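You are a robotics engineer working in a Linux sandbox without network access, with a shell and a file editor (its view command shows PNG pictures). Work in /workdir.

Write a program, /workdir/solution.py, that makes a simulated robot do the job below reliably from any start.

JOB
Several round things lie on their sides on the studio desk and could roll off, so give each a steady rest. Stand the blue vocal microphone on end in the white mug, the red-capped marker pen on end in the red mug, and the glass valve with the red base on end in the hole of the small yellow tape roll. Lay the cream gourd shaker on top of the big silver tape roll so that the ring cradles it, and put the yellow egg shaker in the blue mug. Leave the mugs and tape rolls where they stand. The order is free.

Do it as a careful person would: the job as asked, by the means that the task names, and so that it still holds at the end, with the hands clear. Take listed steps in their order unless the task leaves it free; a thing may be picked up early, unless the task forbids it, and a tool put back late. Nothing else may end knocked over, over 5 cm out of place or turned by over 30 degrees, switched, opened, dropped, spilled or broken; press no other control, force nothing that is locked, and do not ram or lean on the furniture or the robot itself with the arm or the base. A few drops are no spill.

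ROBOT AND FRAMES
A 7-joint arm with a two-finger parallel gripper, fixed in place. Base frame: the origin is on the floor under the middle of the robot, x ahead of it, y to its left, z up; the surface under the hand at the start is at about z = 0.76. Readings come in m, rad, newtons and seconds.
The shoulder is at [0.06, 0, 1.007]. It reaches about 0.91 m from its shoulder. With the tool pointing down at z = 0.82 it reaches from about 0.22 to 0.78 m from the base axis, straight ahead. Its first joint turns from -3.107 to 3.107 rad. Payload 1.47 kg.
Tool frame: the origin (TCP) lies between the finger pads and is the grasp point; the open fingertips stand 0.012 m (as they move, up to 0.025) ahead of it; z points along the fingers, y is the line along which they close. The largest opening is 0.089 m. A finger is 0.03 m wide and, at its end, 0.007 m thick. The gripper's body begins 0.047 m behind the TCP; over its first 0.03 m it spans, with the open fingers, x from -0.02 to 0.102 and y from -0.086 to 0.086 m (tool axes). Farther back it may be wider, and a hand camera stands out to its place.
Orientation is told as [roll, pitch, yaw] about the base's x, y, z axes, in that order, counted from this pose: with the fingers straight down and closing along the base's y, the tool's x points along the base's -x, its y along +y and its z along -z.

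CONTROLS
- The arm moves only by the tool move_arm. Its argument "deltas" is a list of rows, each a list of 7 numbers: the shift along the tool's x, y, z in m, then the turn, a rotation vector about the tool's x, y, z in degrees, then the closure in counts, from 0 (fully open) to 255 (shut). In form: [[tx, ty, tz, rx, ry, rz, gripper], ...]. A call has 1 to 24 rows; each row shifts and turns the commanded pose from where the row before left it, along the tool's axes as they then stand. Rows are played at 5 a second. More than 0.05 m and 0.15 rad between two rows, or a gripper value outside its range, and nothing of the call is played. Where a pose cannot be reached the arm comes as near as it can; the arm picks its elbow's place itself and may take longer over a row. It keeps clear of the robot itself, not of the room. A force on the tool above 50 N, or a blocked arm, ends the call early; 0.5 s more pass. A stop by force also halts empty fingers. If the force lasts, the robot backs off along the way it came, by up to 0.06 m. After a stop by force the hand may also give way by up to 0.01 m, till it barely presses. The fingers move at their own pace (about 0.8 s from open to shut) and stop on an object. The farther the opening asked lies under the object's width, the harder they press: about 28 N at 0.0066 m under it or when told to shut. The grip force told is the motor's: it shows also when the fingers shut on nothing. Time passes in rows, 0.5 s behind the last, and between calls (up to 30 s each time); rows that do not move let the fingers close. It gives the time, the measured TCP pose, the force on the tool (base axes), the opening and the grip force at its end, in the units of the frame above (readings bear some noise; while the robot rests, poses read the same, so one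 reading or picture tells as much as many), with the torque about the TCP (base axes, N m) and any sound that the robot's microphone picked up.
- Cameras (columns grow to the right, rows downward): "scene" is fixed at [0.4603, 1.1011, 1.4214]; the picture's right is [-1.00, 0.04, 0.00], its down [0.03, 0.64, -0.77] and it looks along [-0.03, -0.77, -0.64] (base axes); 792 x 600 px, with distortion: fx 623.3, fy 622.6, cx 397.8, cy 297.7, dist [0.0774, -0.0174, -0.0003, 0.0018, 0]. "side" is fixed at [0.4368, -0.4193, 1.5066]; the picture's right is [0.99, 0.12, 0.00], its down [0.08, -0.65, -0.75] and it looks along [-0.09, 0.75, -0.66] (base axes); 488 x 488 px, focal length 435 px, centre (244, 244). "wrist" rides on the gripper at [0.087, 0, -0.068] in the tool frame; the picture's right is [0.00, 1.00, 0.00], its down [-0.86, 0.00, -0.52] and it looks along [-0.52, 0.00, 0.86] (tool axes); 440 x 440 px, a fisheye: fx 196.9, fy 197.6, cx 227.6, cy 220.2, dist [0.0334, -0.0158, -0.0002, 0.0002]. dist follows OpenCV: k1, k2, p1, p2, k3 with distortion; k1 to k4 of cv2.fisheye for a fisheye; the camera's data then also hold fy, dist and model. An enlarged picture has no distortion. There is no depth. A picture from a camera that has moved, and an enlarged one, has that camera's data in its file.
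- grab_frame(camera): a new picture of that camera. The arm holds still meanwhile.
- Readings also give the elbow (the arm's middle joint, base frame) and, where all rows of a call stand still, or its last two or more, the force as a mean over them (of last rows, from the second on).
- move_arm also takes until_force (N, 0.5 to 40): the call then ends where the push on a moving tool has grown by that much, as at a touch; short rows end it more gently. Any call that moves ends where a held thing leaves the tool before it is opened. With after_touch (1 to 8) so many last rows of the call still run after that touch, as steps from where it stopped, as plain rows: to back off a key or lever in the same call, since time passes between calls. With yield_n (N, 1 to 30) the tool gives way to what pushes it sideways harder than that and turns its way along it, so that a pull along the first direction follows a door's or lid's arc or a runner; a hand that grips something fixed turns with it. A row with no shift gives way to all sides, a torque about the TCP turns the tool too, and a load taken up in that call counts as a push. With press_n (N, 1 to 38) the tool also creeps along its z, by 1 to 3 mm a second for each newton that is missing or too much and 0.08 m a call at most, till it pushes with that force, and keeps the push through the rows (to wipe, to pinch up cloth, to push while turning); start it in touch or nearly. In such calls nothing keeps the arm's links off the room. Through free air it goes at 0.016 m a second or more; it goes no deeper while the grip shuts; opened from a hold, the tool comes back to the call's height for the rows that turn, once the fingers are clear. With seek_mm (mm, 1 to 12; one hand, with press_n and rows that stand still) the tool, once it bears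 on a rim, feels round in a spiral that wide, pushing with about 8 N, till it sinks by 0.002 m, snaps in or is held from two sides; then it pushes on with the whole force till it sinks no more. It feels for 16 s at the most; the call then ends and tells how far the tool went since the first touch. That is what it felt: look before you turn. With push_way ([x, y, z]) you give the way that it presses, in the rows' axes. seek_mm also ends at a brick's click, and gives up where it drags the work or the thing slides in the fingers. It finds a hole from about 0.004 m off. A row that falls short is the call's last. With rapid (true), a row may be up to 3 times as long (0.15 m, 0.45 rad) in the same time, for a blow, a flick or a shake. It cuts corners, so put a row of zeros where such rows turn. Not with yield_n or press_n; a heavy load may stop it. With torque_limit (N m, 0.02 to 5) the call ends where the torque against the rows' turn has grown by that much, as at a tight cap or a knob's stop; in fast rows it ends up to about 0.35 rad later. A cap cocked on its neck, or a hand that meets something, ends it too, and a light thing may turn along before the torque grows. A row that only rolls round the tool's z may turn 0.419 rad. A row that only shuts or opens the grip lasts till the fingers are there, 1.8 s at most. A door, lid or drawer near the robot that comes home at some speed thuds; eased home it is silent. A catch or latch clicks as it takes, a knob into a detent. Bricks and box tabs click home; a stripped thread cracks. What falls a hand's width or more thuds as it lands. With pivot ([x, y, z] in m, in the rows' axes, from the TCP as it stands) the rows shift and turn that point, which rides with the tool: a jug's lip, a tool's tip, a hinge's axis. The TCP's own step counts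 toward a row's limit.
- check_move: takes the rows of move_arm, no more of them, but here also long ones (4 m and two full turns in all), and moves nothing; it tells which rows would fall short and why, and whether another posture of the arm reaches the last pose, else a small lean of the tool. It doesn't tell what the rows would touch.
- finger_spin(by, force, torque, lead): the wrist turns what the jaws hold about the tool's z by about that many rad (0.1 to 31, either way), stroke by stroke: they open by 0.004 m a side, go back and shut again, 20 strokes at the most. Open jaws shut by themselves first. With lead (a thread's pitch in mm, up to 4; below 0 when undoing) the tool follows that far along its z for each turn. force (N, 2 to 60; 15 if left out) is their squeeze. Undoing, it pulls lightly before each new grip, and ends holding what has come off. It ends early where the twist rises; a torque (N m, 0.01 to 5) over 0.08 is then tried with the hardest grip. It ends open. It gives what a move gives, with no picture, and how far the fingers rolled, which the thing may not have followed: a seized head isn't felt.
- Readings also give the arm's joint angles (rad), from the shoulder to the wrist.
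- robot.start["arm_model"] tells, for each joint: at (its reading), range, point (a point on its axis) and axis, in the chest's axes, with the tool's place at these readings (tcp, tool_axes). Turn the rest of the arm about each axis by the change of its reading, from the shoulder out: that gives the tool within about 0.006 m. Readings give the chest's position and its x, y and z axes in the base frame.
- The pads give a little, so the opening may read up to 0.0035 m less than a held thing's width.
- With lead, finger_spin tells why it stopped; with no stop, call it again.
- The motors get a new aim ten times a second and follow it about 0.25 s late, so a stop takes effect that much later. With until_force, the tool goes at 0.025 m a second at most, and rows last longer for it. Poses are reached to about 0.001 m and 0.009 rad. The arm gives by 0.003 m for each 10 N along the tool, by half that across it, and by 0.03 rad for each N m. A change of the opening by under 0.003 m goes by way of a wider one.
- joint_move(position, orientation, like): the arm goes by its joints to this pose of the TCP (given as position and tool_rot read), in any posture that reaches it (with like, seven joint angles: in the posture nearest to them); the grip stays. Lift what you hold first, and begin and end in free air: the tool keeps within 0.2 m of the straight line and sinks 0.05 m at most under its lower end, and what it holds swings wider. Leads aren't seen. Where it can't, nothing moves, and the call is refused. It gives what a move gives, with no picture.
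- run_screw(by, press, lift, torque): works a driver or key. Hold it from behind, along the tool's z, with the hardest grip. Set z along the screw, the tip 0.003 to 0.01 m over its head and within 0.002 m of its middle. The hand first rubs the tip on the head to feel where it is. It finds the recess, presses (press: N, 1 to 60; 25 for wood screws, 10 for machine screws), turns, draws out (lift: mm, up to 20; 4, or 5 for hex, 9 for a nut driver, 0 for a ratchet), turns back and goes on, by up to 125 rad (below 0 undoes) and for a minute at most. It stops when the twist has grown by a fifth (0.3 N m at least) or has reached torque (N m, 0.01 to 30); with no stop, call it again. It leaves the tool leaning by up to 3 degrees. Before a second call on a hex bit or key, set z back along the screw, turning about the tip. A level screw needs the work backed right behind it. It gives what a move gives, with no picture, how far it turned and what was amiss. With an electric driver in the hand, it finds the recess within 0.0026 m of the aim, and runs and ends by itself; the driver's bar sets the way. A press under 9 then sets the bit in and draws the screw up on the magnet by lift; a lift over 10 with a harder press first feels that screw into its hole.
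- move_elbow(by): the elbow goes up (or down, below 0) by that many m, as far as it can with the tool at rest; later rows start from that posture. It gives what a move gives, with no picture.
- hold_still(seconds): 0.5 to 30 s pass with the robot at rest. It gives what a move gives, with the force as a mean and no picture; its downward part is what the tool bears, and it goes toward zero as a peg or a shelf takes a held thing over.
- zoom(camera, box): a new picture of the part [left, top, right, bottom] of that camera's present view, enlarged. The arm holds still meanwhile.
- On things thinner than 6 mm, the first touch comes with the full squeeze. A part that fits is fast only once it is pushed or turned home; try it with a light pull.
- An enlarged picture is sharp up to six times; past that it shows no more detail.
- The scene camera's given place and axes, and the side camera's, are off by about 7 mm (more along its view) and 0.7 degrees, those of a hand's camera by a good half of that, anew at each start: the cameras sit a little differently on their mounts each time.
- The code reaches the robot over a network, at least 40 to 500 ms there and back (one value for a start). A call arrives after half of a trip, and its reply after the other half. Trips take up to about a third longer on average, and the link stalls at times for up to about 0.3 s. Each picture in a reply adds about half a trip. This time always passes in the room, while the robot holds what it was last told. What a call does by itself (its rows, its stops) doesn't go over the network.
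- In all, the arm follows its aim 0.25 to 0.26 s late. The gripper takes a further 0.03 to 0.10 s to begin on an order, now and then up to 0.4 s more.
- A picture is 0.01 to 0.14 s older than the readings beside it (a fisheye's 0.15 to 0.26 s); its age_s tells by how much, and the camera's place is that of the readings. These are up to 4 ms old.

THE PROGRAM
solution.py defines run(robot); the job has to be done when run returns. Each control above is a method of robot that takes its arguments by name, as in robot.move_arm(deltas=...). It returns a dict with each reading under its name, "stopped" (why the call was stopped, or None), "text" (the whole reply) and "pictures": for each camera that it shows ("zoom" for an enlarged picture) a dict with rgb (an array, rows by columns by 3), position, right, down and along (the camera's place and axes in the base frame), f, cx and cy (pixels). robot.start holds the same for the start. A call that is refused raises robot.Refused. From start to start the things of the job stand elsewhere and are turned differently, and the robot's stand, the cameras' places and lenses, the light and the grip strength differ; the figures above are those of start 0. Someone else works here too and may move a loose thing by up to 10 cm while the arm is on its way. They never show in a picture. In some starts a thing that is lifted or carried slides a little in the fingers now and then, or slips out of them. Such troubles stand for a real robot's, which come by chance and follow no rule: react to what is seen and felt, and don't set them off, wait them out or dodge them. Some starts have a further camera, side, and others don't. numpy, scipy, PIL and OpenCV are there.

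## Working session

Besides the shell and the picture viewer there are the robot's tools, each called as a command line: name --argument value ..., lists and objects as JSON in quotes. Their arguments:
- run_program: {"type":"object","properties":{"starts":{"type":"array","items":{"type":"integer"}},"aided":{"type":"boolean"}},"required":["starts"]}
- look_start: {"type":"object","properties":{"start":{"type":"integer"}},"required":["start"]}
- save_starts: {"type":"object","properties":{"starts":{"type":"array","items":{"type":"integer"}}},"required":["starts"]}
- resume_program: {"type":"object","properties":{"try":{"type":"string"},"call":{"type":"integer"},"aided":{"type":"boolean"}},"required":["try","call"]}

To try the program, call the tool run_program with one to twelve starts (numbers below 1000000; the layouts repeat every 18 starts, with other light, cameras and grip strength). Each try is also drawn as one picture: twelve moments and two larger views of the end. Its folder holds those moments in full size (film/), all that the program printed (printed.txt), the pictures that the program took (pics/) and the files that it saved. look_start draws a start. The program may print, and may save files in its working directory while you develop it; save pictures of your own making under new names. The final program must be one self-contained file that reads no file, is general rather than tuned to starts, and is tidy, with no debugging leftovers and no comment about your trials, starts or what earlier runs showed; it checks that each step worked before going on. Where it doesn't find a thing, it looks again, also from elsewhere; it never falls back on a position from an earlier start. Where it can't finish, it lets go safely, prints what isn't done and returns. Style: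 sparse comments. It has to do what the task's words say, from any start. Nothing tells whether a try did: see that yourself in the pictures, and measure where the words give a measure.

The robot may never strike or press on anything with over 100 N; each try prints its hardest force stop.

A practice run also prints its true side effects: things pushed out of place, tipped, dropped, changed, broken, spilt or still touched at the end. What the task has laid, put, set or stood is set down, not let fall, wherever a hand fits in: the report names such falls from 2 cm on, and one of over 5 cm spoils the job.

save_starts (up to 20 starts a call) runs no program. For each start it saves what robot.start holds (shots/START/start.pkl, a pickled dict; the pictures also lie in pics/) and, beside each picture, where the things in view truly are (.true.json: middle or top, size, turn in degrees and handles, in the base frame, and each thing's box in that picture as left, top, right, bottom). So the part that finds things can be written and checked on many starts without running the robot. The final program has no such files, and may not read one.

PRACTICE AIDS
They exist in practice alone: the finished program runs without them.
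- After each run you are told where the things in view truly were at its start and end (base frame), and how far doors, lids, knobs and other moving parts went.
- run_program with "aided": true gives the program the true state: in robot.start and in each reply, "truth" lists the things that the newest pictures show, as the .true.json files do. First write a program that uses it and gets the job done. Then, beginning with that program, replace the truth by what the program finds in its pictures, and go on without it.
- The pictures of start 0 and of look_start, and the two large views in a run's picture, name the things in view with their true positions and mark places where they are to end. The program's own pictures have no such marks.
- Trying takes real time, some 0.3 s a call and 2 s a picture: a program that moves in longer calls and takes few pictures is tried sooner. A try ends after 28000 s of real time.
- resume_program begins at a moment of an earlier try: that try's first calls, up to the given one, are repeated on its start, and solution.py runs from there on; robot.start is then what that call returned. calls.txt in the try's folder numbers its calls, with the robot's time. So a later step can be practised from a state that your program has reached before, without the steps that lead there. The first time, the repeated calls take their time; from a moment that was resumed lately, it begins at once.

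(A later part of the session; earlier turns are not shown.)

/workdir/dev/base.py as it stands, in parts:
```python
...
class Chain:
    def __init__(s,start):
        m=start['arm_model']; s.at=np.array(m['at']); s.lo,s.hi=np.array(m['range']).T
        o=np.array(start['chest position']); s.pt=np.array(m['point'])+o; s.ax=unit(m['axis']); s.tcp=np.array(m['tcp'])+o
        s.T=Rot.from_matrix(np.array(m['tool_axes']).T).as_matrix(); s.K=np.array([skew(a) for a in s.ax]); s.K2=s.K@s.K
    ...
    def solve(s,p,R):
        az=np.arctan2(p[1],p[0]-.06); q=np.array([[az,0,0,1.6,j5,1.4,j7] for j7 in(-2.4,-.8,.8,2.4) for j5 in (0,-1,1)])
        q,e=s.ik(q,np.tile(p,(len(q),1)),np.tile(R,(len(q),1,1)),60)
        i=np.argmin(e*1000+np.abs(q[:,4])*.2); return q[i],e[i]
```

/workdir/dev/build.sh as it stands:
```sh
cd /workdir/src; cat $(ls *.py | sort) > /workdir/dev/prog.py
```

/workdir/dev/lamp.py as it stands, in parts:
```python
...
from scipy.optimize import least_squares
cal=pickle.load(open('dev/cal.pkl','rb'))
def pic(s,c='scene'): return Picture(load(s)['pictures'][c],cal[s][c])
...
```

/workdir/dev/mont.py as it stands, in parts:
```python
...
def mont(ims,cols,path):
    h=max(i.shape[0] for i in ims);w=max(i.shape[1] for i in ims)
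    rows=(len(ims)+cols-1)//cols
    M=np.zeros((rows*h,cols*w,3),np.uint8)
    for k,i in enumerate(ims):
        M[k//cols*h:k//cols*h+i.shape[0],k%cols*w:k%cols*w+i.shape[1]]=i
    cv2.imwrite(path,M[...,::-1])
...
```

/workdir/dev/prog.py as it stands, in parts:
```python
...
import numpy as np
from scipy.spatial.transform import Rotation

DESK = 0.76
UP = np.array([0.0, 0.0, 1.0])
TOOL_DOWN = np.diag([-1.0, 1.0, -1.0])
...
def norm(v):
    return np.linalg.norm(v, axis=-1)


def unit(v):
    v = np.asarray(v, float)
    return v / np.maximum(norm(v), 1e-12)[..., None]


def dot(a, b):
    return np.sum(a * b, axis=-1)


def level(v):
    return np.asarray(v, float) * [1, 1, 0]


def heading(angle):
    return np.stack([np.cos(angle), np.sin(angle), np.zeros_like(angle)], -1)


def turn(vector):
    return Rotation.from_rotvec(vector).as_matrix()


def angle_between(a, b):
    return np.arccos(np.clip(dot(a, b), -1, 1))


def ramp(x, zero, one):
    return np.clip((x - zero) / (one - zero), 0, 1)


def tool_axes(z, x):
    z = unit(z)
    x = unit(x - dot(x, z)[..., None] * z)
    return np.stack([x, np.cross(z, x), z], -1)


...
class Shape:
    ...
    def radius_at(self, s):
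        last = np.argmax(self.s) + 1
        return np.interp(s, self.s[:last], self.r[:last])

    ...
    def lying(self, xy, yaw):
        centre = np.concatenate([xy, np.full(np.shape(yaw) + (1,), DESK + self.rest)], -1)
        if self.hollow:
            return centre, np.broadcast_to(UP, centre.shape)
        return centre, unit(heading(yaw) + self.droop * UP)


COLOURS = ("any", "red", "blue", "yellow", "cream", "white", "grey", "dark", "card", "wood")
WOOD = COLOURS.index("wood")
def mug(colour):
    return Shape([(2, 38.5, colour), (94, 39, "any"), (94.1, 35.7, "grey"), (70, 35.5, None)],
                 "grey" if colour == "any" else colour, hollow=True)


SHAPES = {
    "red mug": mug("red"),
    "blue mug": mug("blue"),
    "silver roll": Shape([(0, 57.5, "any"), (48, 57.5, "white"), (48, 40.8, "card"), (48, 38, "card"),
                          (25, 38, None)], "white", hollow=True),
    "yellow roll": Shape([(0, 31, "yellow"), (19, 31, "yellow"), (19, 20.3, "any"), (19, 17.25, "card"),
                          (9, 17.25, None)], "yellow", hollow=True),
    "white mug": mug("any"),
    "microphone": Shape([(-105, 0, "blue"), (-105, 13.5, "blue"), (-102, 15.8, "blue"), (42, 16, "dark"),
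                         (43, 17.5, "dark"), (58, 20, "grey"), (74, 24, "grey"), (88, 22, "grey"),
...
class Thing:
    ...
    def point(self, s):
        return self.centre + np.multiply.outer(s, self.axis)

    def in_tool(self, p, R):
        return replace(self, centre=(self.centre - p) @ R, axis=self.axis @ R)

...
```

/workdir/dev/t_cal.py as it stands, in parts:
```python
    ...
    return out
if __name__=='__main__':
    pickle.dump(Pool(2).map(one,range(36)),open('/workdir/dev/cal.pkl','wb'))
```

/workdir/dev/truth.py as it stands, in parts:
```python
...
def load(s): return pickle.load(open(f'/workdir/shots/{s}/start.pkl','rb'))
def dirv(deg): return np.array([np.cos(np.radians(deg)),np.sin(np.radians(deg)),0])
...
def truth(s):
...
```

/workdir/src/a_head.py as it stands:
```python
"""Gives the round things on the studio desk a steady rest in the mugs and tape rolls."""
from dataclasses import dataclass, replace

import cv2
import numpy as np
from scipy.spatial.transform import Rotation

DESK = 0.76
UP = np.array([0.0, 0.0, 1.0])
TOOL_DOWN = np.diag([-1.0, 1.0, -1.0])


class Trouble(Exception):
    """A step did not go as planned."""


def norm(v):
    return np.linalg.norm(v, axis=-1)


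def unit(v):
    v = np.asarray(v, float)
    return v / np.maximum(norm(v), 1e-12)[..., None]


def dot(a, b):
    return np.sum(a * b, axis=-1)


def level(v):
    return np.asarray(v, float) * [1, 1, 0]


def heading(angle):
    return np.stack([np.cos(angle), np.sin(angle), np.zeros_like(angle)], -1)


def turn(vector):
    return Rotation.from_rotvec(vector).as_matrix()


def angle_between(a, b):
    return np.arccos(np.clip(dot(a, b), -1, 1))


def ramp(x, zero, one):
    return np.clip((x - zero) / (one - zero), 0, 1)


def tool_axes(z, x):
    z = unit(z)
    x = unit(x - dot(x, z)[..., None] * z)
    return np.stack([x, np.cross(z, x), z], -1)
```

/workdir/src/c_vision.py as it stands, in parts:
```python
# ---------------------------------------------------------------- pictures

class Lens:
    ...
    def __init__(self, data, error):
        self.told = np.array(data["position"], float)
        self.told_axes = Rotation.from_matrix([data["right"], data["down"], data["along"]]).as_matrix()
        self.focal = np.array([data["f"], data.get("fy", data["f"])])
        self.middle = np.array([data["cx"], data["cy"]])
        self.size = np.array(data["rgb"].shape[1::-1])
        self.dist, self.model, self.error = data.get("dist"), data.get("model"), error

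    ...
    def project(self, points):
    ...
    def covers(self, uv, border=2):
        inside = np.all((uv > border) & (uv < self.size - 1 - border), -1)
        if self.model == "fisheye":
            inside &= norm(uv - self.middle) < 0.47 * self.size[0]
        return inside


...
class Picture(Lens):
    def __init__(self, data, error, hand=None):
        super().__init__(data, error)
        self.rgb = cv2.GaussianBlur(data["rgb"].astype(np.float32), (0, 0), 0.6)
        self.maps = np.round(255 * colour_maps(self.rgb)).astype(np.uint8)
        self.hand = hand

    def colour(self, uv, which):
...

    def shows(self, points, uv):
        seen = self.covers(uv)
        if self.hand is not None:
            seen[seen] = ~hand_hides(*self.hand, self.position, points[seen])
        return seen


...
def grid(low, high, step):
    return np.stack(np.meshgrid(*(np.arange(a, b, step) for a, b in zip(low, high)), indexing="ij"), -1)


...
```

View /workdir/v/a.png

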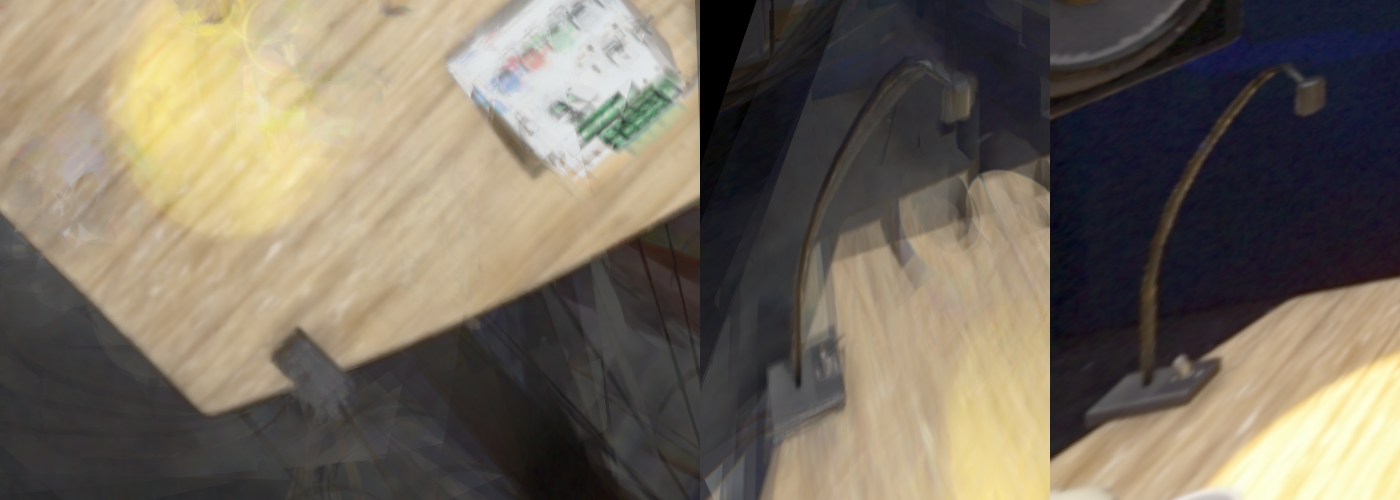

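```bash
cd /workdir/src; cat > d_room.py <<'E'
# ---------------------------------------------------------------- the desk and what stands on it

# The lamp and the blunt desk corner that it is clamped to, measured from the foot of its neck.
LAMP_FOOT = np.array([[0.042, -0.018], [0.042, 0.02], [-0.03, 0.02], [-0.03, -0.018]])
LAMP_CORNER = np.array([[0.6, 0.112], [0.042, 0.112], [-0.024, -0.019], [-0.075, -0.144], [-0.2, -0.52],
                        [0.6, -0.52]])
LAMP_NECK = np.array([[0.03, 0, 0.015], [0, 0, 0.02], [0.011, -0.003, 0.16], [0.034, -0.01, 0.23],
                      [0.075, -0.022, 0.305], [0.115, -0.033, 0.335], [0.15, -0.043, 0.32], [0.151, -0.043, 0.29]])
CELL = 0.005
MAP_LOW, MAP_HIGH = np.array([-0.4, -1.0]), np.array([1.3, 1.2])
CLUTTER_HEIGHT = 0.055


def wood_map(pictures):
    """The desk's plane from above: 1 where the pictures show wood, -1 where not, 0 where they don't tell."""
    xy = grid(MAP_LOW, MAP_HIGH, CELL)
    points = np.concatenate([xy, np.full(xy.shape[:2] + (1,), DESK)], -1)
    total, count = np.zeros(xy.shape[:2]), np.zeros(xy.shape[:2])
    for picture in pictures:
        uv = picture.project(points)
        seen = picture.shows(points, uv)
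        brightest = cv2.remap(picture.rgb.min(-1), uv.astype(np.float32), None, cv2.INTER_LINEAR)
        weight = seen * ramp(brightest, 225, 190)
        total += weight * (2 * picture.colour(uv, WOOD) - 1)
        count += weight
    return (total / np.maximum(count, 0.5)).astype(np.float32)


def find_lamp(wood):
    """The place and the axes of the gooseneck lamp, or None."""
    half = int(0.33 / CELL)
    near = (norm(grid([-half] * 2, [half + 1] * 2, 1)) < half).astype(np.float32)
    best = (0.0, None, None)
    for yaw in np.radians(np.arange(0, 360, 2.5)):
        axes = turn(yaw * UP)
        top, foot = (cv2.fillPoly(np.zeros_like(near), [np.round(
            16 * (outline @ axes[:2, :2].T / CELL + half))[:, ::-1].astype(np.int32)], 1, shift=4)
            for outline in (LAMP_CORNER, LAMP_FOOT))
        pattern = (top - cv2.blur(top, (13, 13))) * near * (1 - foot) - 0.8 * foot * top
        scores = cv2.filter2D(wood, -1, pattern / np.abs(pattern).sum(), borderType=cv2.BORDER_CONSTANT)
        if scores.max() > best[0]:
            cell = np.unravel_index(np.argmax(scores), scores.shape)
            best = (scores.max(), np.array([*(MAP_LOW + CELL * np.array(cell)), DESK]), axes)
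    return best[1:] if best[0] > 0.35 else None


def find_handle(mug, pictures):
    """The direction in which a mug's handle points."""
    ways = heading(np.radians(np.arange(0, 360, 5)))
    curve = np.array([[0.052, 0.078], [0.064, 0.073], [0.072, 0.058], [0.07, 0.042], [0.06, 0.028]])
    points = mug.centre + curve[:, :1] * ways[:, None] + curve[:, 1:] * UP
    colour = COLOURS.index(mug.name.split()[0])
    scores = np.zeros(len(ways))
    for picture in pictures:
        uv = picture.project(points)
        scores += np.mean(picture.colour(uv, colour) * picture.shows(points, uv), 1)
    return ways[np.argmax(scores - (np.roll(scores, 5) + np.roll(scores, -5)) / 2)]


def segment_distance(points, a, b):
    t = np.clip(dot(points - a, b - a) / dot(b - a, b - a), 0, 1)
    return norm(points - a - t[..., None] * (b - a))


def box_distance(across, along):
    return np.hypot(np.maximum(across, 0), np.maximum(along, 0)) + np.minimum(np.maximum(across, along), 0)


def thing_distance(points, thing):
    shape = thing.shape
    s = dot(points - thing.centre, thing.axis)
    r = norm(points - thing.point(s))
    along = np.maximum(shape.foot - s, s - shape.top)
    if shape.hollow:
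        return box_distance(np.maximum(shape.bore - r, r - shape.radius), along)
    return box_distance(r - shape.radius_at(np.clip(s, shape.foot + 0.001, shape.top - 0.001)), along)


class Room:
    """What is known of the desk top."""

    def __init__(self):
        self.things, self.handles = {}, {}
        self.lamp = self.clutter = self.inland = None

    def map_clutter(self, wood):
        """Notes the desk's extent, and whatever else than the job's things covers it."""
        def disc(size):
            return cv2.getStructuringElement(cv2.MORPH_ELLIPSE, (size, size))

        solid = cv2.morphologyEx((wood > 0.2).astype(np.uint8), cv2.MORPH_OPEN, disc(7))
        outlines, _ = cv2.findContours(solid, cv2.RETR_EXTERNAL, cv2.CHAIN_APPROX_SIMPLE)
        top = cv2.fillPoly(np.zeros_like(solid), [cv2.convexHull(max(outlines, key=cv2.contourArea))], 1)
        covered = (wood < -0.4) & (cv2.erode(top, disc(5)) > 0)
        xy = grid(MAP_LOW, MAP_HIGH, CELL)
        for thing in self.things.values():
            shape = thing.shape
            points = np.concatenate([xy, np.full(xy.shape[:2] + (1,), thing.centre[2])], -1)
            covered &= (norm(points - thing.centre) > shape.radius + 0.012 if shape.hollow
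                        else thing_distance(points, thing) > 0.008)
        covered = cv2.morphologyEx(covered.astype(np.uint8), cv2.MORPH_CLOSE, disc(3))
        covered = cv2.morphologyEx(covered, cv2.MORPH_OPEN, disc(7))
        self.clutter = CELL * (cv2.distanceTransform(1 - covered, cv2.DIST_L2, 5) - 0.5)
        self.inland = CELL * cv2.distanceTransform(top, cv2.DIST_L2, 5)

    @staticmethod
    def look_up(chart, points):
        i, j = np.moveaxis(np.clip(np.round((points[..., :2] - MAP_LOW) / CELL), 0,
                                   np.array(chart.shape) - 1).astype(int), -1, 0)
        return chart[i, j]

    def distance(self, points, skip=()):
        """From each point to the nearest obstacle, other than the desk top and the things named in `skip`."""
        gaps = [norm(level(points) - [0.06, 0, 0]) - 0.1]
        for name, thing in self.things.items():
            if name in skip:
                continue
            gaps.append(thing_distance(points, thing))
            if name in self.handles:
                grip = thing.centre + 0.056 * self.handles[name]
                gaps.append(segment_distance(points, grip + 0.035 * UP, grip + 0.065 * UP) - 0.021)
        if self.clutter is not None:
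            gaps.append(box_distance(self.look_up(self.clutter, points), points[..., 2] - DESK - CLUTTER_HEIGHT))
        if self.lamp is not None:
            local = (points - self.lamp[0]) @ self.lamp[1]
            gaps += [segment_distance(local, a, b) - 0.022 - 0.04 * b[2] for a, b in zip(LAMP_NECK, LAMP_NECK[1:])]
            gaps.append(local @ [0.93, -0.37, 0] + 0.13)   # the loudspeaker stands behind the desk
        return np.min(gaps, 0)

    def hides(self, eye, points, name):
        """Which of the points lie behind the wall of a mug or a tape roll."""
        hidden = np.zeros(len(points), bool)
        ray = points - eye
        for ring in self.things.values():
            if ring.shape.hollow and ring.name != name:
                start = level(eye - ring.centre)
                a, b = dot(level(ray), ray) + 1e-12, ray @ start
                root = b * b - a * (start @ start - ring.shape.radius ** 2)
                t = (-b - np.sqrt(np.abs(root))) / a
                hidden |= (root > 0) & (t > 0) & (t < 1) & (eye[2] + t * ray[:, 2] < DESK + ring.shape.top)
        return hidden


E
cat > e_body.py <<'E'
# ---------------------------------------------------------------- the robot's body

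WIDEST = 0.0887
PAD_HALF, PAD_LENGTH = 0.015, 0.038
HAND_BALLS = np.array(
    [[0, y, -0.067, 0.02] for y in (-0.03, 0, 0.03)] + [[0, y, -0.095, 0.027] for y in (-0.024, 0.024)]
    + [[0, y, -0.13, 0.036] for y in (-0.014, 0.014)] + [[0, 0, z, 0.041] for z in (-0.17, -0.21, -0.25)]
    + [[-0.039, 0, z, 0.021] for z in (-0.092, -0.108)] + [[0, -0.042, -0.162, 0.015]]
    + [[0.06, 0, -0.105, 0.012], [0.09, 0, -0.078, 0.022]])


def fingertip(width):
    """How far the fingertips stand ahead of the TCP at this opening."""
    return np.sqrt(0.055 ** 2 - (width / 2 - 0.009) ** 2) - 0.03


def finger_balls(width):
    one = np.array([[x, 0.0038, -d, 0.0038] for x in (-0.0122, 0, 0.0122) for d in (0.0038, 0.014, 0.025, 0.036)]
                   + [[0, 0.0075, -d, 0.007] for d in (0.015, 0.027, 0.038)]
                   + [[0, 0.009, -0.046, 0.009], [0, 0.019, -0.056, 0.01], [0, 0.031, -0.072, 0.011]])
    one += [0, width / 2, fingertip(width), 0]
    return np.vstack([one, one * [1, -1, 1, 1]])


def thing_balls(thing):
    shape = thing.shape
    inset = min(shape.radius, 0.012)
    s = np.linspace(shape.foot + inset, shape.top - inset, 10)
    return np.column_stack([thing.point(s), shape.radius_at(s)])


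def hand_hides(p, R, width, eye, points):
    """Which of the points the hand covers for this eye."""
    tip, y = fingertip(width), width / 2
    boxes = [((-0.021, -0.052, -0.1), (0.021, 0.052, -0.045)), ((-0.057, -0.052, -0.3), (0.04, 0.052, -0.08))]
    for side in (1, -1):
        boxes += [((-0.017, side * y, tip - 0.05), (0.017, side * (y + 0.016), tip + 0.001)),
                  ((-0.014, side * (y - 0.003), tip - 0.09), (0.014, side * (y + 0.042), tip - 0.04))]
    eye, points = (eye - p) @ R, (points - p) @ R
    if norm(eye) > 0.2:
        boxes.append(((0.04, -0.015, -0.12), (0.11, 0.015, -0.06)))
    hidden = np.zeros(len(points), bool)
    for box in np.array(boxes):
        t = (box[:, None] - eye) / (points - eye + 1e-12)
        first, last = t.min(0).max(-1), t.max(0).min(-1)
        hidden |= (first < last) & (first > 0) & (first < 1)
    return hidden


class Chain:
    """The arm's kinematics, for many postures at once."""

    def __init__(self, start):
        model, chest = start["arm_model"], np.array(start["chest position"])
        self.at, self.axes = np.array(model["at"]), unit(model["axis"])
        self.low, self.high = np.array(model["range"]).T + [[0.08], [-0.08]]
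        self.low[3] = 0.6   # short of a straight elbow
        self.points, self.tcp = model["point"] + chest, model["tcp"] + chest
        self.tool = Rotation.from_matrix(np.transpose(model["tool_axes"])).as_matrix()
        self.skews = np.cross(np.eye(3), self.axes[:, None])

    def forward(self, q):
        """The TCP, the tool's axes, and a point and the axis of each joint."""
        R, shift = np.tile(np.eye(3), (len(q), 1, 1)), 0
        points, axes = np.empty((2, len(q), 7, 3))
        for i, (angle, skew) in enumerate(zip((q - self.at).T[..., None, None], self.skews)):
            points[:, i], axes[:, i] = R @ self.points[i] + shift, R @ self.axes[i]
            R = R @ (np.eye(3) + np.sin(angle) * skew + (1 - np.cos(angle)) * (skew @ skew))
            shift = points[:, i] - R @ self.points[i]
        return R @ self.tcp + shift, R @ self.tool, points, axes

    def inverse(self, p, R, near=None):
        """Postures with the elbow up that reach the poses, and which of them do."""
        if near is None:
            wrist = p - 0.25 * R[:, :, 2]
            q = np.tile([0, 0.2, 0, 1.6, 0, 1.3, 0.0], (len(p), 1))
            q[:, 0] = np.arctan2(wrist[:, 1], wrist[:, 0] - 0.06)
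            seeded = self.forward(q)[1]
            q[:, 6] = np.arctan2(dot(R[:, :, 0], seeded[:, :, 1]) - dot(R[:, :, 1], seeded[:, :, 0]),
                                 dot(R[:, :, 0], seeded[:, :, 0]) + dot(R[:, :, 1], seeded[:, :, 1]))
        else:
            q = np.array(near)
        for _ in range(30 if near is None else 10):
            tcp, tool, points, axes = self.forward(q)
            miss = np.hstack([p - tcp, 0.3 * Rotation.from_matrix(R @ tool.swapaxes(1, 2)).as_rotvec()])
            columns = np.concatenate([np.cross(axes, tcp[:, None] - points), 0.3 * axes], 2)
            rows = columns.swapaxes(1, 2)
            drift = (-0.15 * q * np.eye(7)[2] * (near is None))[..., None]
            step = (drift + columns @ np.linalg.solve(rows @ columns + 2e-4 * np.eye(6),
                                                      miss[..., None] - rows @ drift))[..., 0]
            q = q + step / np.maximum(1, np.abs(step).max(1, keepdims=True) / 0.3)
            q[:, :6] = np.clip(q[:, :6], self.low[:6], self.high[:6])
        if near is None:
            q[:, 6] = (q[:, 6] + np.pi) % (2 * np.pi) - np.pi
        return q, (norm(miss) < 0.002) & (q[:, 6] > self.low[6]) & (q[:, 6] < self.high[6]) & (q[:, 5] < 2.65)

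    @staticmethod
    def strain(q):
        """A cost for postures that leave the arm little freedom."""
        return (2 * ramp(q[:, 3], 1.0, 0.6) ** 2 + ramp(q[:, 3], 2.7, 3.1) + 2 * ramp(np.abs(q[:, 6]), 2.5, 3.0)
                + ramp(q[:, 5], 0.45, 0.0) + ramp(q[:, 5], 2.3, 2.7) + ramp(np.abs(q[:, 4]), 1.6, 2.6)
                + ramp(np.abs(q[:, 2]), 0.3, 1.3))

    def balls(self, q, riding):
        """Centres and radii of balls that fill the forearm and the wrist, followed by those riding on the tool."""
        tcp, tool, points, axes = self.forward(q)
        wrist = points[:, 5]
        arm = [wrist + side * axes[:, 5] for side in (-0.035, 0.035)] + [(wrist + tcp - 0.24 * tool[:, :, 2]) / 2]
        arm += [wrist - back * axes[:, 4] for back in (0.07, 0.14, 0.21, 0.28)] + [points[:, 3]]
        centres = np.concatenate([np.stack(arm, 1), tcp[:, None] + riding[:, :3] @ tool.swapaxes(1, 2)], 1)
        return centres, np.concatenate([np.full(len(arm), 0.055), riding[:, 3]])


E
cat > f_plan.py <<'E'
# ---------------------------------------------------------------- planning

@dataclass
class Task:
    target: str
    grips: tuple      # places along the thing to take it by, best first
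    depth: float      # how far the fingers reach past its axis
    contact: float    # the least length of contact with a pad
    pitches: dict     # leans of the hand toward the thing's top, in degrees, with their costs
    floor: float      # the height of its middle when it rests in the target
    stands: bool


TASKS = {
    "egg": Task("blue mug", (-0.004,), 0.008, 0.02, {0: 0, 15: 1, -15: 1, 30: 2, -30: 2}, 0.096, False),
    "gourd": Task("silver roll", (0.0, 0.015, -0.015), 0.015, 0.025,
                  {0: 0, 10: 0.2, -10: 0.2, 20: 0.5, -20: 0.5, 30: 1, -30: 1, 40: 2, -40: 2}, 0.08, False),
    "pen": Task("red mug", (0.046, 0.053), 0.007, 0.011, {30: 0, 40: 0, 20: 0.3, 50: 0.6, 10: 1, 0: 2}, 0.075, True),
    "microphone": Task("white mug", (0.022, 0.01), 0.017, 0.022,
                       {30: 0, 20: 0.1, 40: 0.2, 10: 0.5, 0: 1, -10: 2, -20: 3, -30: 4}, 0.113, True),
    "valve": Task("yellow roll", (0.018, 0.008), 0.0135, 0.02,
                  {40: 0, 30: 0.3, 50: 0.4, 20: 1, 10: 2, 0: 3}, 0.048, True),
}
STANDOFF = 0.07


@dataclass
class Move:
    """A tool pose that is reached from `outer` and left toward `away` in straight lines."""
    cost: float
    p: np.ndarray
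    R: np.ndarray
    outer: np.ndarray
    away: np.ndarray
    q: np.ndarray       # the posture at `outer`
    width: float        # the opening of the empty fingers


def combinations(*choices):
    return [a.ravel() for a in np.meshgrid(*choices, indexing="ij")]


def carrying(held, axes, towards):
    """Tool axes that give the held thing these axes, with the hand on the side opposite to `towards`."""
    return tool_axes(axes, towards) @ tool_axes(held.axis, UP).T


class Planner:
    def __init__(self, chain, room):
        self.chain, self.room = chain, room
        self.random = np.random.default_rng(0)

    def clearance(self, q, width, held=None, skip=(), low=False):
        """The least gap around arm, hand and held thing. With `low` the latter two may come down to the desk."""
        soft = finger_balls(width) if held is None else np.vstack([finger_balls(width), thing_balls(held)])
        centres, radii = self.chain.balls(q, np.vstack([HAND_BALLS, soft]))
        height = centres[..., 2] - DESK
        if low:
            height[:, -len(soft):] = 1
        return (np.minimum(self.room.distance(centres, skip), height) - radii).min(1)

    def moves(self, cost, p, R, outer, legs, skip, least):
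        """Keeps the poses that can be reached and left. `legs` lists (shift, opening, held thing) from each pose."""
        q, ok = self.chain.inverse(p, R)
        index = np.flatnonzero(ok)
        q, gap, ends = q[index], np.ones(len(index)), []
        cost = cost[index] + self.chain.strain(q)
        for shift, width, held in legs:
            if not len(index):
                return []
            end, ok = self.chain.inverse(p[index] + shift[index], R[index], q)
            for t in (0, 0.12, 0.3, 0.6, 1):
                gap = np.minimum(gap, self.clearance(q + t * (end - q), width, held, skip, low=True))
            cost = cost + 0.5 * self.chain.strain(end) + 2 * ramp(np.abs(end - q).max(1), 0.6, 1.2)
            ok &= gap > least
            index, q, gap, cost, ends = index[ok], q[ok], gap[ok], cost[ok], [e[ok] for e in ends + [end]]
        cost = cost + 3 * ramp(gap, 0.012, -0.004) + 0.5 * ramp(gap, 0.03, 0.012)
        return [Move(cost[k], p[i], R[i], p[i] + outer[i], p[i] + legs[-1][0][i], ends[0][k], legs[-1][1])
                for k, i in enumerate(index)]

    def grasps(self, thing, least):
        """Ways to take a thing, in groups that hold it alike."""
        task, shape, u = TASKS[thing.name], thing.shape, thing.axis
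        upright = u[2] > 0.6
        rolls = np.arange(0, 360, 20) if upright else np.array([0, 8, -8, 16, -16, 24, -24, 32, -32])
        roll, spare = combinations(np.radians(rolls), [0.024, 0.012])
        above = turn(roll[:, None] * u) @ tool_axes(u, UP + [1e-6, 0, 0])[:, 0]
        x = np.linspace(-PAD_HALF, PAD_HALF, 31)
        groups = []
        for k, pitch, flip in zip(*combinations(range(len(task.grips)), list(task.pitches), [1, -1])):
            sin, cos = np.sin(np.radians(pitch)), np.cos(np.radians(pitch))
            R = tool_axes(-cos * above - sin * u, flip * (cos * u - sin * above))
            grip, width = thing.point(task.grips[k]), 2 * shape.radius_at(task.grips[k])
            opening = np.minimum(width + spare, WIDEST)
            dip = np.maximum(*(np.abs(R[:, 2, 1]) * (w / 2 + 0.007) + fingertip(w) - fingertip(width)
                               for w in (width, opening)))
            room_below = (grip[2] - DESK - 0.002 - dip) / np.maximum(above[:, 2], 0.3)
            depth = np.minimum(task.depth + (0 if task.stands else PAD_HALF * abs(sin)), room_below)
            behind = (depth[:, None] + sin * x - PAD_HALF * abs(sin)) / cos
            touch = (behind > 0.0015) & (behind < PAD_LENGTH)
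            count = np.maximum(touch.sum(1), 1)
            contact = (count - 1) * 0.001 / cos
            p = (grip - (flip * dot(touch, x) / count)[:, None] * R[:, :, 0]
                 - (fingertip(width) - dot(touch, behind) / count)[:, None] * R[:, :, 2])
            held = thing.in_tool(p[0], R[0])
            if (thing_distance(HAND_BALLS[:, :3], held) - HAND_BALLS[:, 3]).min() < 0.003:
                continue
            cost = (task.pitches[pitch] + 0.5 * k + 0.7 * (spare < 0.02) + 2 * (1 - depth / depth.max())
                    + (0 if upright else 2 * np.abs(roll)))
            group = []
            for w in np.unique(opening):
                use = (opening == w) & (contact >= task.contact) & (depth > 0.5 * task.depth)
                back = -STANDOFF * R[use, :, 2]
                lift = np.where(upright, 0.05 * UP, 0.05 * UP + 0.25 * level(back))
                if use.any():
                    legs = [(back, w, None), (lift, width, None)]
                    group += [replace(move, width=w) for move in
                              self.moves(cost[use], p[use], R[use], back, legs, [thing.name], least)]
            if group:
                groups.append(sorted(group, key=lambda move: move.cost))
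        return sorted(groups, key=lambda group: group[0].cost)

    def placings(self, held, width, least):
        """Ways to bring a held thing to rest in its target."""
        task, shape = TASKS[held.name], held.shape
        target = self.room.things[task.target]
        yaws = np.radians(np.arange(0, 360, 12))
        if task.stands:
            yaw, lean = combinations(yaws, np.radians([0, 8, 16] if "mug" in task.target else [0]))
            axes = unit(UP + np.tan(lean)[:, None] * heading(yaw))
            R = carrying(held, axes, heading(yaw))
            centres = target.centre + task.floor * UP + (task.floor - 0.052) * level(axes)
            cost = 8 * lean
            rise = (target.shape.top + 0.02 - task.floor - rest_foot(held)) * axes
        elif held.name == "gourd":
            yaw, roll = combinations(yaws, np.radians([0, 15, -15, 30, -30]))
            R = turn(roll[:, None] * heading(yaw)) @ carrying(held, heading(yaw), -UP)
            centres, cost = target.centre + task.floor * UP, 2 * np.abs(roll)
            rise = np.tile(0.035 * UP, (len(R), 1))
        else:
            yaw, lean = combinations(yaws, np.radians([0, 5, -5, 10, -10, 14, -14, 18, -18, 22, -22, 26, -26,
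                                                       30, -30, 35, -35]))
            R = tool_axes(np.tan(lean)[:, None] * heading(yaw) - UP, heading(yaw))
            centres, cost = target.centre + (task.floor + 0.012 * np.abs(lean))[:, None] * UP, 5 * np.abs(lean)
            rise = np.tile(0.05 * UP, (len(R), 1))
        p = centres - R @ held.centre
        opening = min(WIDEST, 2 * shape.radius + 0.02)
        skip = [held.name] + ([task.target] if held.name == "egg" else [])
        away = rise if held.name == "egg" else -STANDOFF * R[:, :, 2]
        return self.moves(cost, p, R, rise, [(rise, width, None), (away, opening, None)], skip, least)

    def layings(self, held, width, least):
        """Ways to lay a held thing on a free part of the desk, with its top toward the robot."""
        xy = grid(MAP_LOW, MAP_HIGH, 0.03).reshape(-1, 2)
        xy = xy[np.abs(norm(xy - [0.06, 0]) - 0.54) < 0.13]
        k, swing = combinations(range(len(xy)), np.radians([0, 30, -30, 55, -55]))
        centres, axes = held.shape.lying(xy[k], np.arctan2(-xy[k, 1], 0.06 - xy[k, 0]) + swing)
        points = centres[:, None] + np.linspace(held.shape.foot, held.shape.top, 7)[:, None] * axes[:, None]
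        gap = np.minimum(self.room.distance(points, [held.name]),
                         self.room.look_up(self.room.inland, points) - 0.03).min(1) - held.shape.radius
        cost = np.abs(swing) + 3 * ramp(gap, 0.05, 0.01) + 5 * ramp(norm(xy[k] - [0.06, 0]), 0.55, 0.75)
        use = np.argsort(np.where(gap > 0.01, cost, np.inf))[:min(200, np.sum(gap > 0.01))]
        if not len(use):
            return []
        R = carrying(held, axes[use], -UP)
        rise = np.tile(0.05 * UP, (len(use), 1))
        legs = [(rise, width, None), (-STANDOFF * R[:, :, 2], min(WIDEST, width + 0.02), None)]
        return self.moves(cost[use], centres[use] - R @ held.centre, R, rise, legs, [held.name], least)

    def pairs(self, thing, destinations, least, limit=np.inf):
        """Grasps that also allow one of the destinations, each with the cost of both, best first."""
        found = []
        for group in self.grasps(thing, least):
            if group[0].cost > min([limit] + [cost for cost, _ in found]):
                break
            held = thing.in_tool(group[0].p, group[0].R)
            width = 2 * thing.shape.radius_at(-held.centre @ held.axis)
            ends = destinations(held, width, least)
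            if ends:
                found += [(grasp.cost + min(end.cost + travel(grasp.q, end.q) for end in ends), grasp)
                          for grasp in group[:3]]
        return sorted((pair for pair in found if pair[0] < limit), key=lambda pair: pair[0])

    def route(self, start, goal, width, held=None):
        """Postures that lead from one posture to another clear of everything, or None."""
        skip = [held.name] if held else []
        ends = np.array([start, goal])
        end_gaps = self.clearance(ends, width, held, skip)

        def passable(a, b):
            q = np.linspace(a, b, int(np.abs(b - a).max() / 0.03) + 3)
            tcp = self.chain.forward(q)[0]
            need = np.minimum(0.025, (end_gaps - 0.004 + 0.05 * norm(q[:, None] - ends)).min(1))
            return (np.all(self.clearance(q, width, held, skip) > need)
                    and segment_distance(tcp, tcp[0], tcp[-1] + 1e-6).max() < 0.12
                    and tcp[:, 2].min() > min(tcp[0, 2], tcp[-1, 2]) - 0.03)

        if passable(start, goal):
            return [goal]
        for scatter in (0.04, 0.1, 0.18):
            between = start + self.random.choice(np.linspace(0, 1, 5), 90)[:, None] * (goal - start)
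            p, R = self.chain.forward(between)[:2]
            p += self.random.normal(0, scatter, p.shape) * [1, 1, 0]
            p[:, 2] += self.random.uniform(0, 0.05 + 1.6 * scatter, len(p))
            q, ok = self.chain.inverse(p, R, between)
            nodes = np.vstack([ends, q[ok & (self.clearance(q, width, held, skip) > 0.03)]])
            tcp = self.chain.forward(nodes)[0]
            lengths = travel(nodes[:, None], nodes) + norm(tcp[:, None] - tcp) + 0.05
            checked = set()
            for _ in range(250):
                reach, before = dijkstra(lengths, indices=1, return_predecessors=True)
                if np.isinf(reach[0]):
                    break
                path = [0]
                while path[-1] != 1:
                    path.append(before[path[-1]])
                for a, b in zip(path, path[1:]):
                    if (a, b) not in checked and not passable(nodes[a], nodes[b]):
                        lengths[a, b] = lengths[b, a] = np.inf
                        break
                    checked.add((a, b))
                else:
                    return list(nodes[path[1:]])
        return None


def rest_foot(thing):
    """How far its lowest point lies along the axis; the valve's pins stand out from its outline."""
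    return -0.048 if thing.name == "valve" else thing.shape.foot


def travel(a, b):
    return 0.15 * norm((a - b) * [1.5, 1.5, 1, 1, 1, 1, 0.7])


E
sed -i 's/^from scipy.spatial.transform import Rotation/from scipy.sparse.csgraph import dijkstra\nfrom scipy.spatial.transform import Rotation/' a_head.py
python3 - <<'E'
s=open('c_vision.py').read()
s=s.replace('''    def __init__(self, data, error, hand=None):''','''    def __init__(self, data, error, hides=None):''').replace("        self.hand = hand\n","        self.hides = hides\n")
s=s.replace('''    def shows(self, points, uv):
        seen = self.covers(uv)
        if self.hand is not None:
            seen[seen] = ~hand_hides(*self.hand, self.position, points[seen])
''','''    def shows(self, points, uv, name=None):
        seen = self.covers(uv)
        if self.hides is not None:
            seen[seen] = ~self.hides(self.position, points[seen], name)
''')
open('c_vision.py','w').write(s)
E
sh ../dev/build.sh; cd /workdir; cat > dev/t_lamp.py <<'E'
import sys,time; sys.path.insert(0,'/workdir/dev')
from prog import *; from truth import *; from mont import mont
cal=pickle.load(open('dev/cal.pkl','rb'))
def room_of(s,calibrated=True,cams=('scene','side','wrist')):
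    st=load(s); T=truth(s); room=Room()
    p=np.array(st['position'])
    P=[Picture(st['pictures'][c],cal[s].get(c,np.zeros(6))*calibrated,lambda e,x,n:hand_hides(p,TOOL_DOWN,WIDEST,e,x)) for c in cams]
    wood=wood_map(P); room.lamp=find_lamp(wood)
    for n,(c,u,y) in T.items():
        c,u=SHAPES[n].lying(c[:2],np.array(np.arctan2(u[1],u[0]))); room.things[n]=Thing(n,c,u)
        if 'mug' in n: room.handles[n]=dirv(y)
    room.map_clutter(wood)
    return st,room,wood,P
if __name__=='__main__':
    ims=[];R=[]
    for s in range(18):
        t=time.time(); st,room,wood,P=room_of(s); R.append(room)
        l2=room_of(s,False,('scene','wrist'))[1].lamp
        f=lambda l:None if l is None else (np.round(l[0][:2],3).tolist(),round(np.degrees(np.arctan2(l[1][1,0],l[1][0,0]))))
        print(s,f(room.lamp),f(l2),[round(np.degrees(angle_between(find_handle(room.things[m],P),room.handles[m]))) for m in room.handles],round(time.time()-t,1))
        im=np.repeat(((wood+1)*127).astype(np.uint8)[...,None],3,2); im[room.clutter<0]=(255,0,0); im[(room.inland>0)&(room.inland<.008)]=(0,255,0); ims.append(im[60:,60:400])
    pickle.dump(R,open('dev/rooms.pkl','wb'))
    mont(ims[:12],4,'v/a.png')
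E
export OPENBLAS_NUM_THREADS=1; python3 dev/t_lamp.py
```

```text
0 ([0.685, -0.025], 135) ([0.68, -0.025], 135) [0, 0, 178] 4.6
1 ([0.685, -0.095], 135) ([0.69, -0.095], 135) [0, 1, 0] 4.3
2 ([0.41, -0.5], 90) ([0.41, -0.52], 90) [5, 1, 2] 4.3
3 ([0.685, -0.095], 135) ([0.685, -0.095], 135) [1, 6, 112] 4.2
4 ([0.925, 0.4], 88) ([0.94, 0.395], 88) [0, 3, 98] 4.1
5 ([0.415, -0.6], 90) ([0.315, -0.17], 22) [0, 1, 5] 4.5
6 ([0.685, -0.1], 135) ([0.675, -0.12], 135) [2, 5, 2] 4.4
7 ([0.76, -0.095], 135) ([0.755, -0.095], 135) [2, 0, 5] 4.1
8 ([0.415, -0.6], 90) ([0.42, -0.595], 90) [0, 1, 1] 4.2
9 ([0.685, -0.095], 135) ([0.67, -0.105], 132) [5, 4, 3] 4.1
10 ([0.725, -0.065], 135) ([0.745, -0.08], 135) [1, 3, 2] 4.3
11 ([0.65, -0.06], 135) ([0.66, -0.07], 135) [0, 2, 2] 4.4
12 ([0.62, -0.03], 135) ([0.62, -0.025], 135) [0, 5, 145] 4.3
13 ([0.685, -0.1], 135) ([0.525, 0.65], 45) [56, 5, 114] 4.4
14 ([0.685, -0.1], 135) ([0.67, -0.105], 135) [5, 2, 153] 4.2
15 ([0.725, -0.135], 135) ([0.725, -0.14], 135) [0, 3, 1] 4.5
16 ([0.685, -0.1], 135) ([0.445, 0.71], -22) [0, 4, 134] 4.6
17 ([0.69, -0.095], 135) ([0.115, 0.23], 45) [4, 2, 3] 4.6
```

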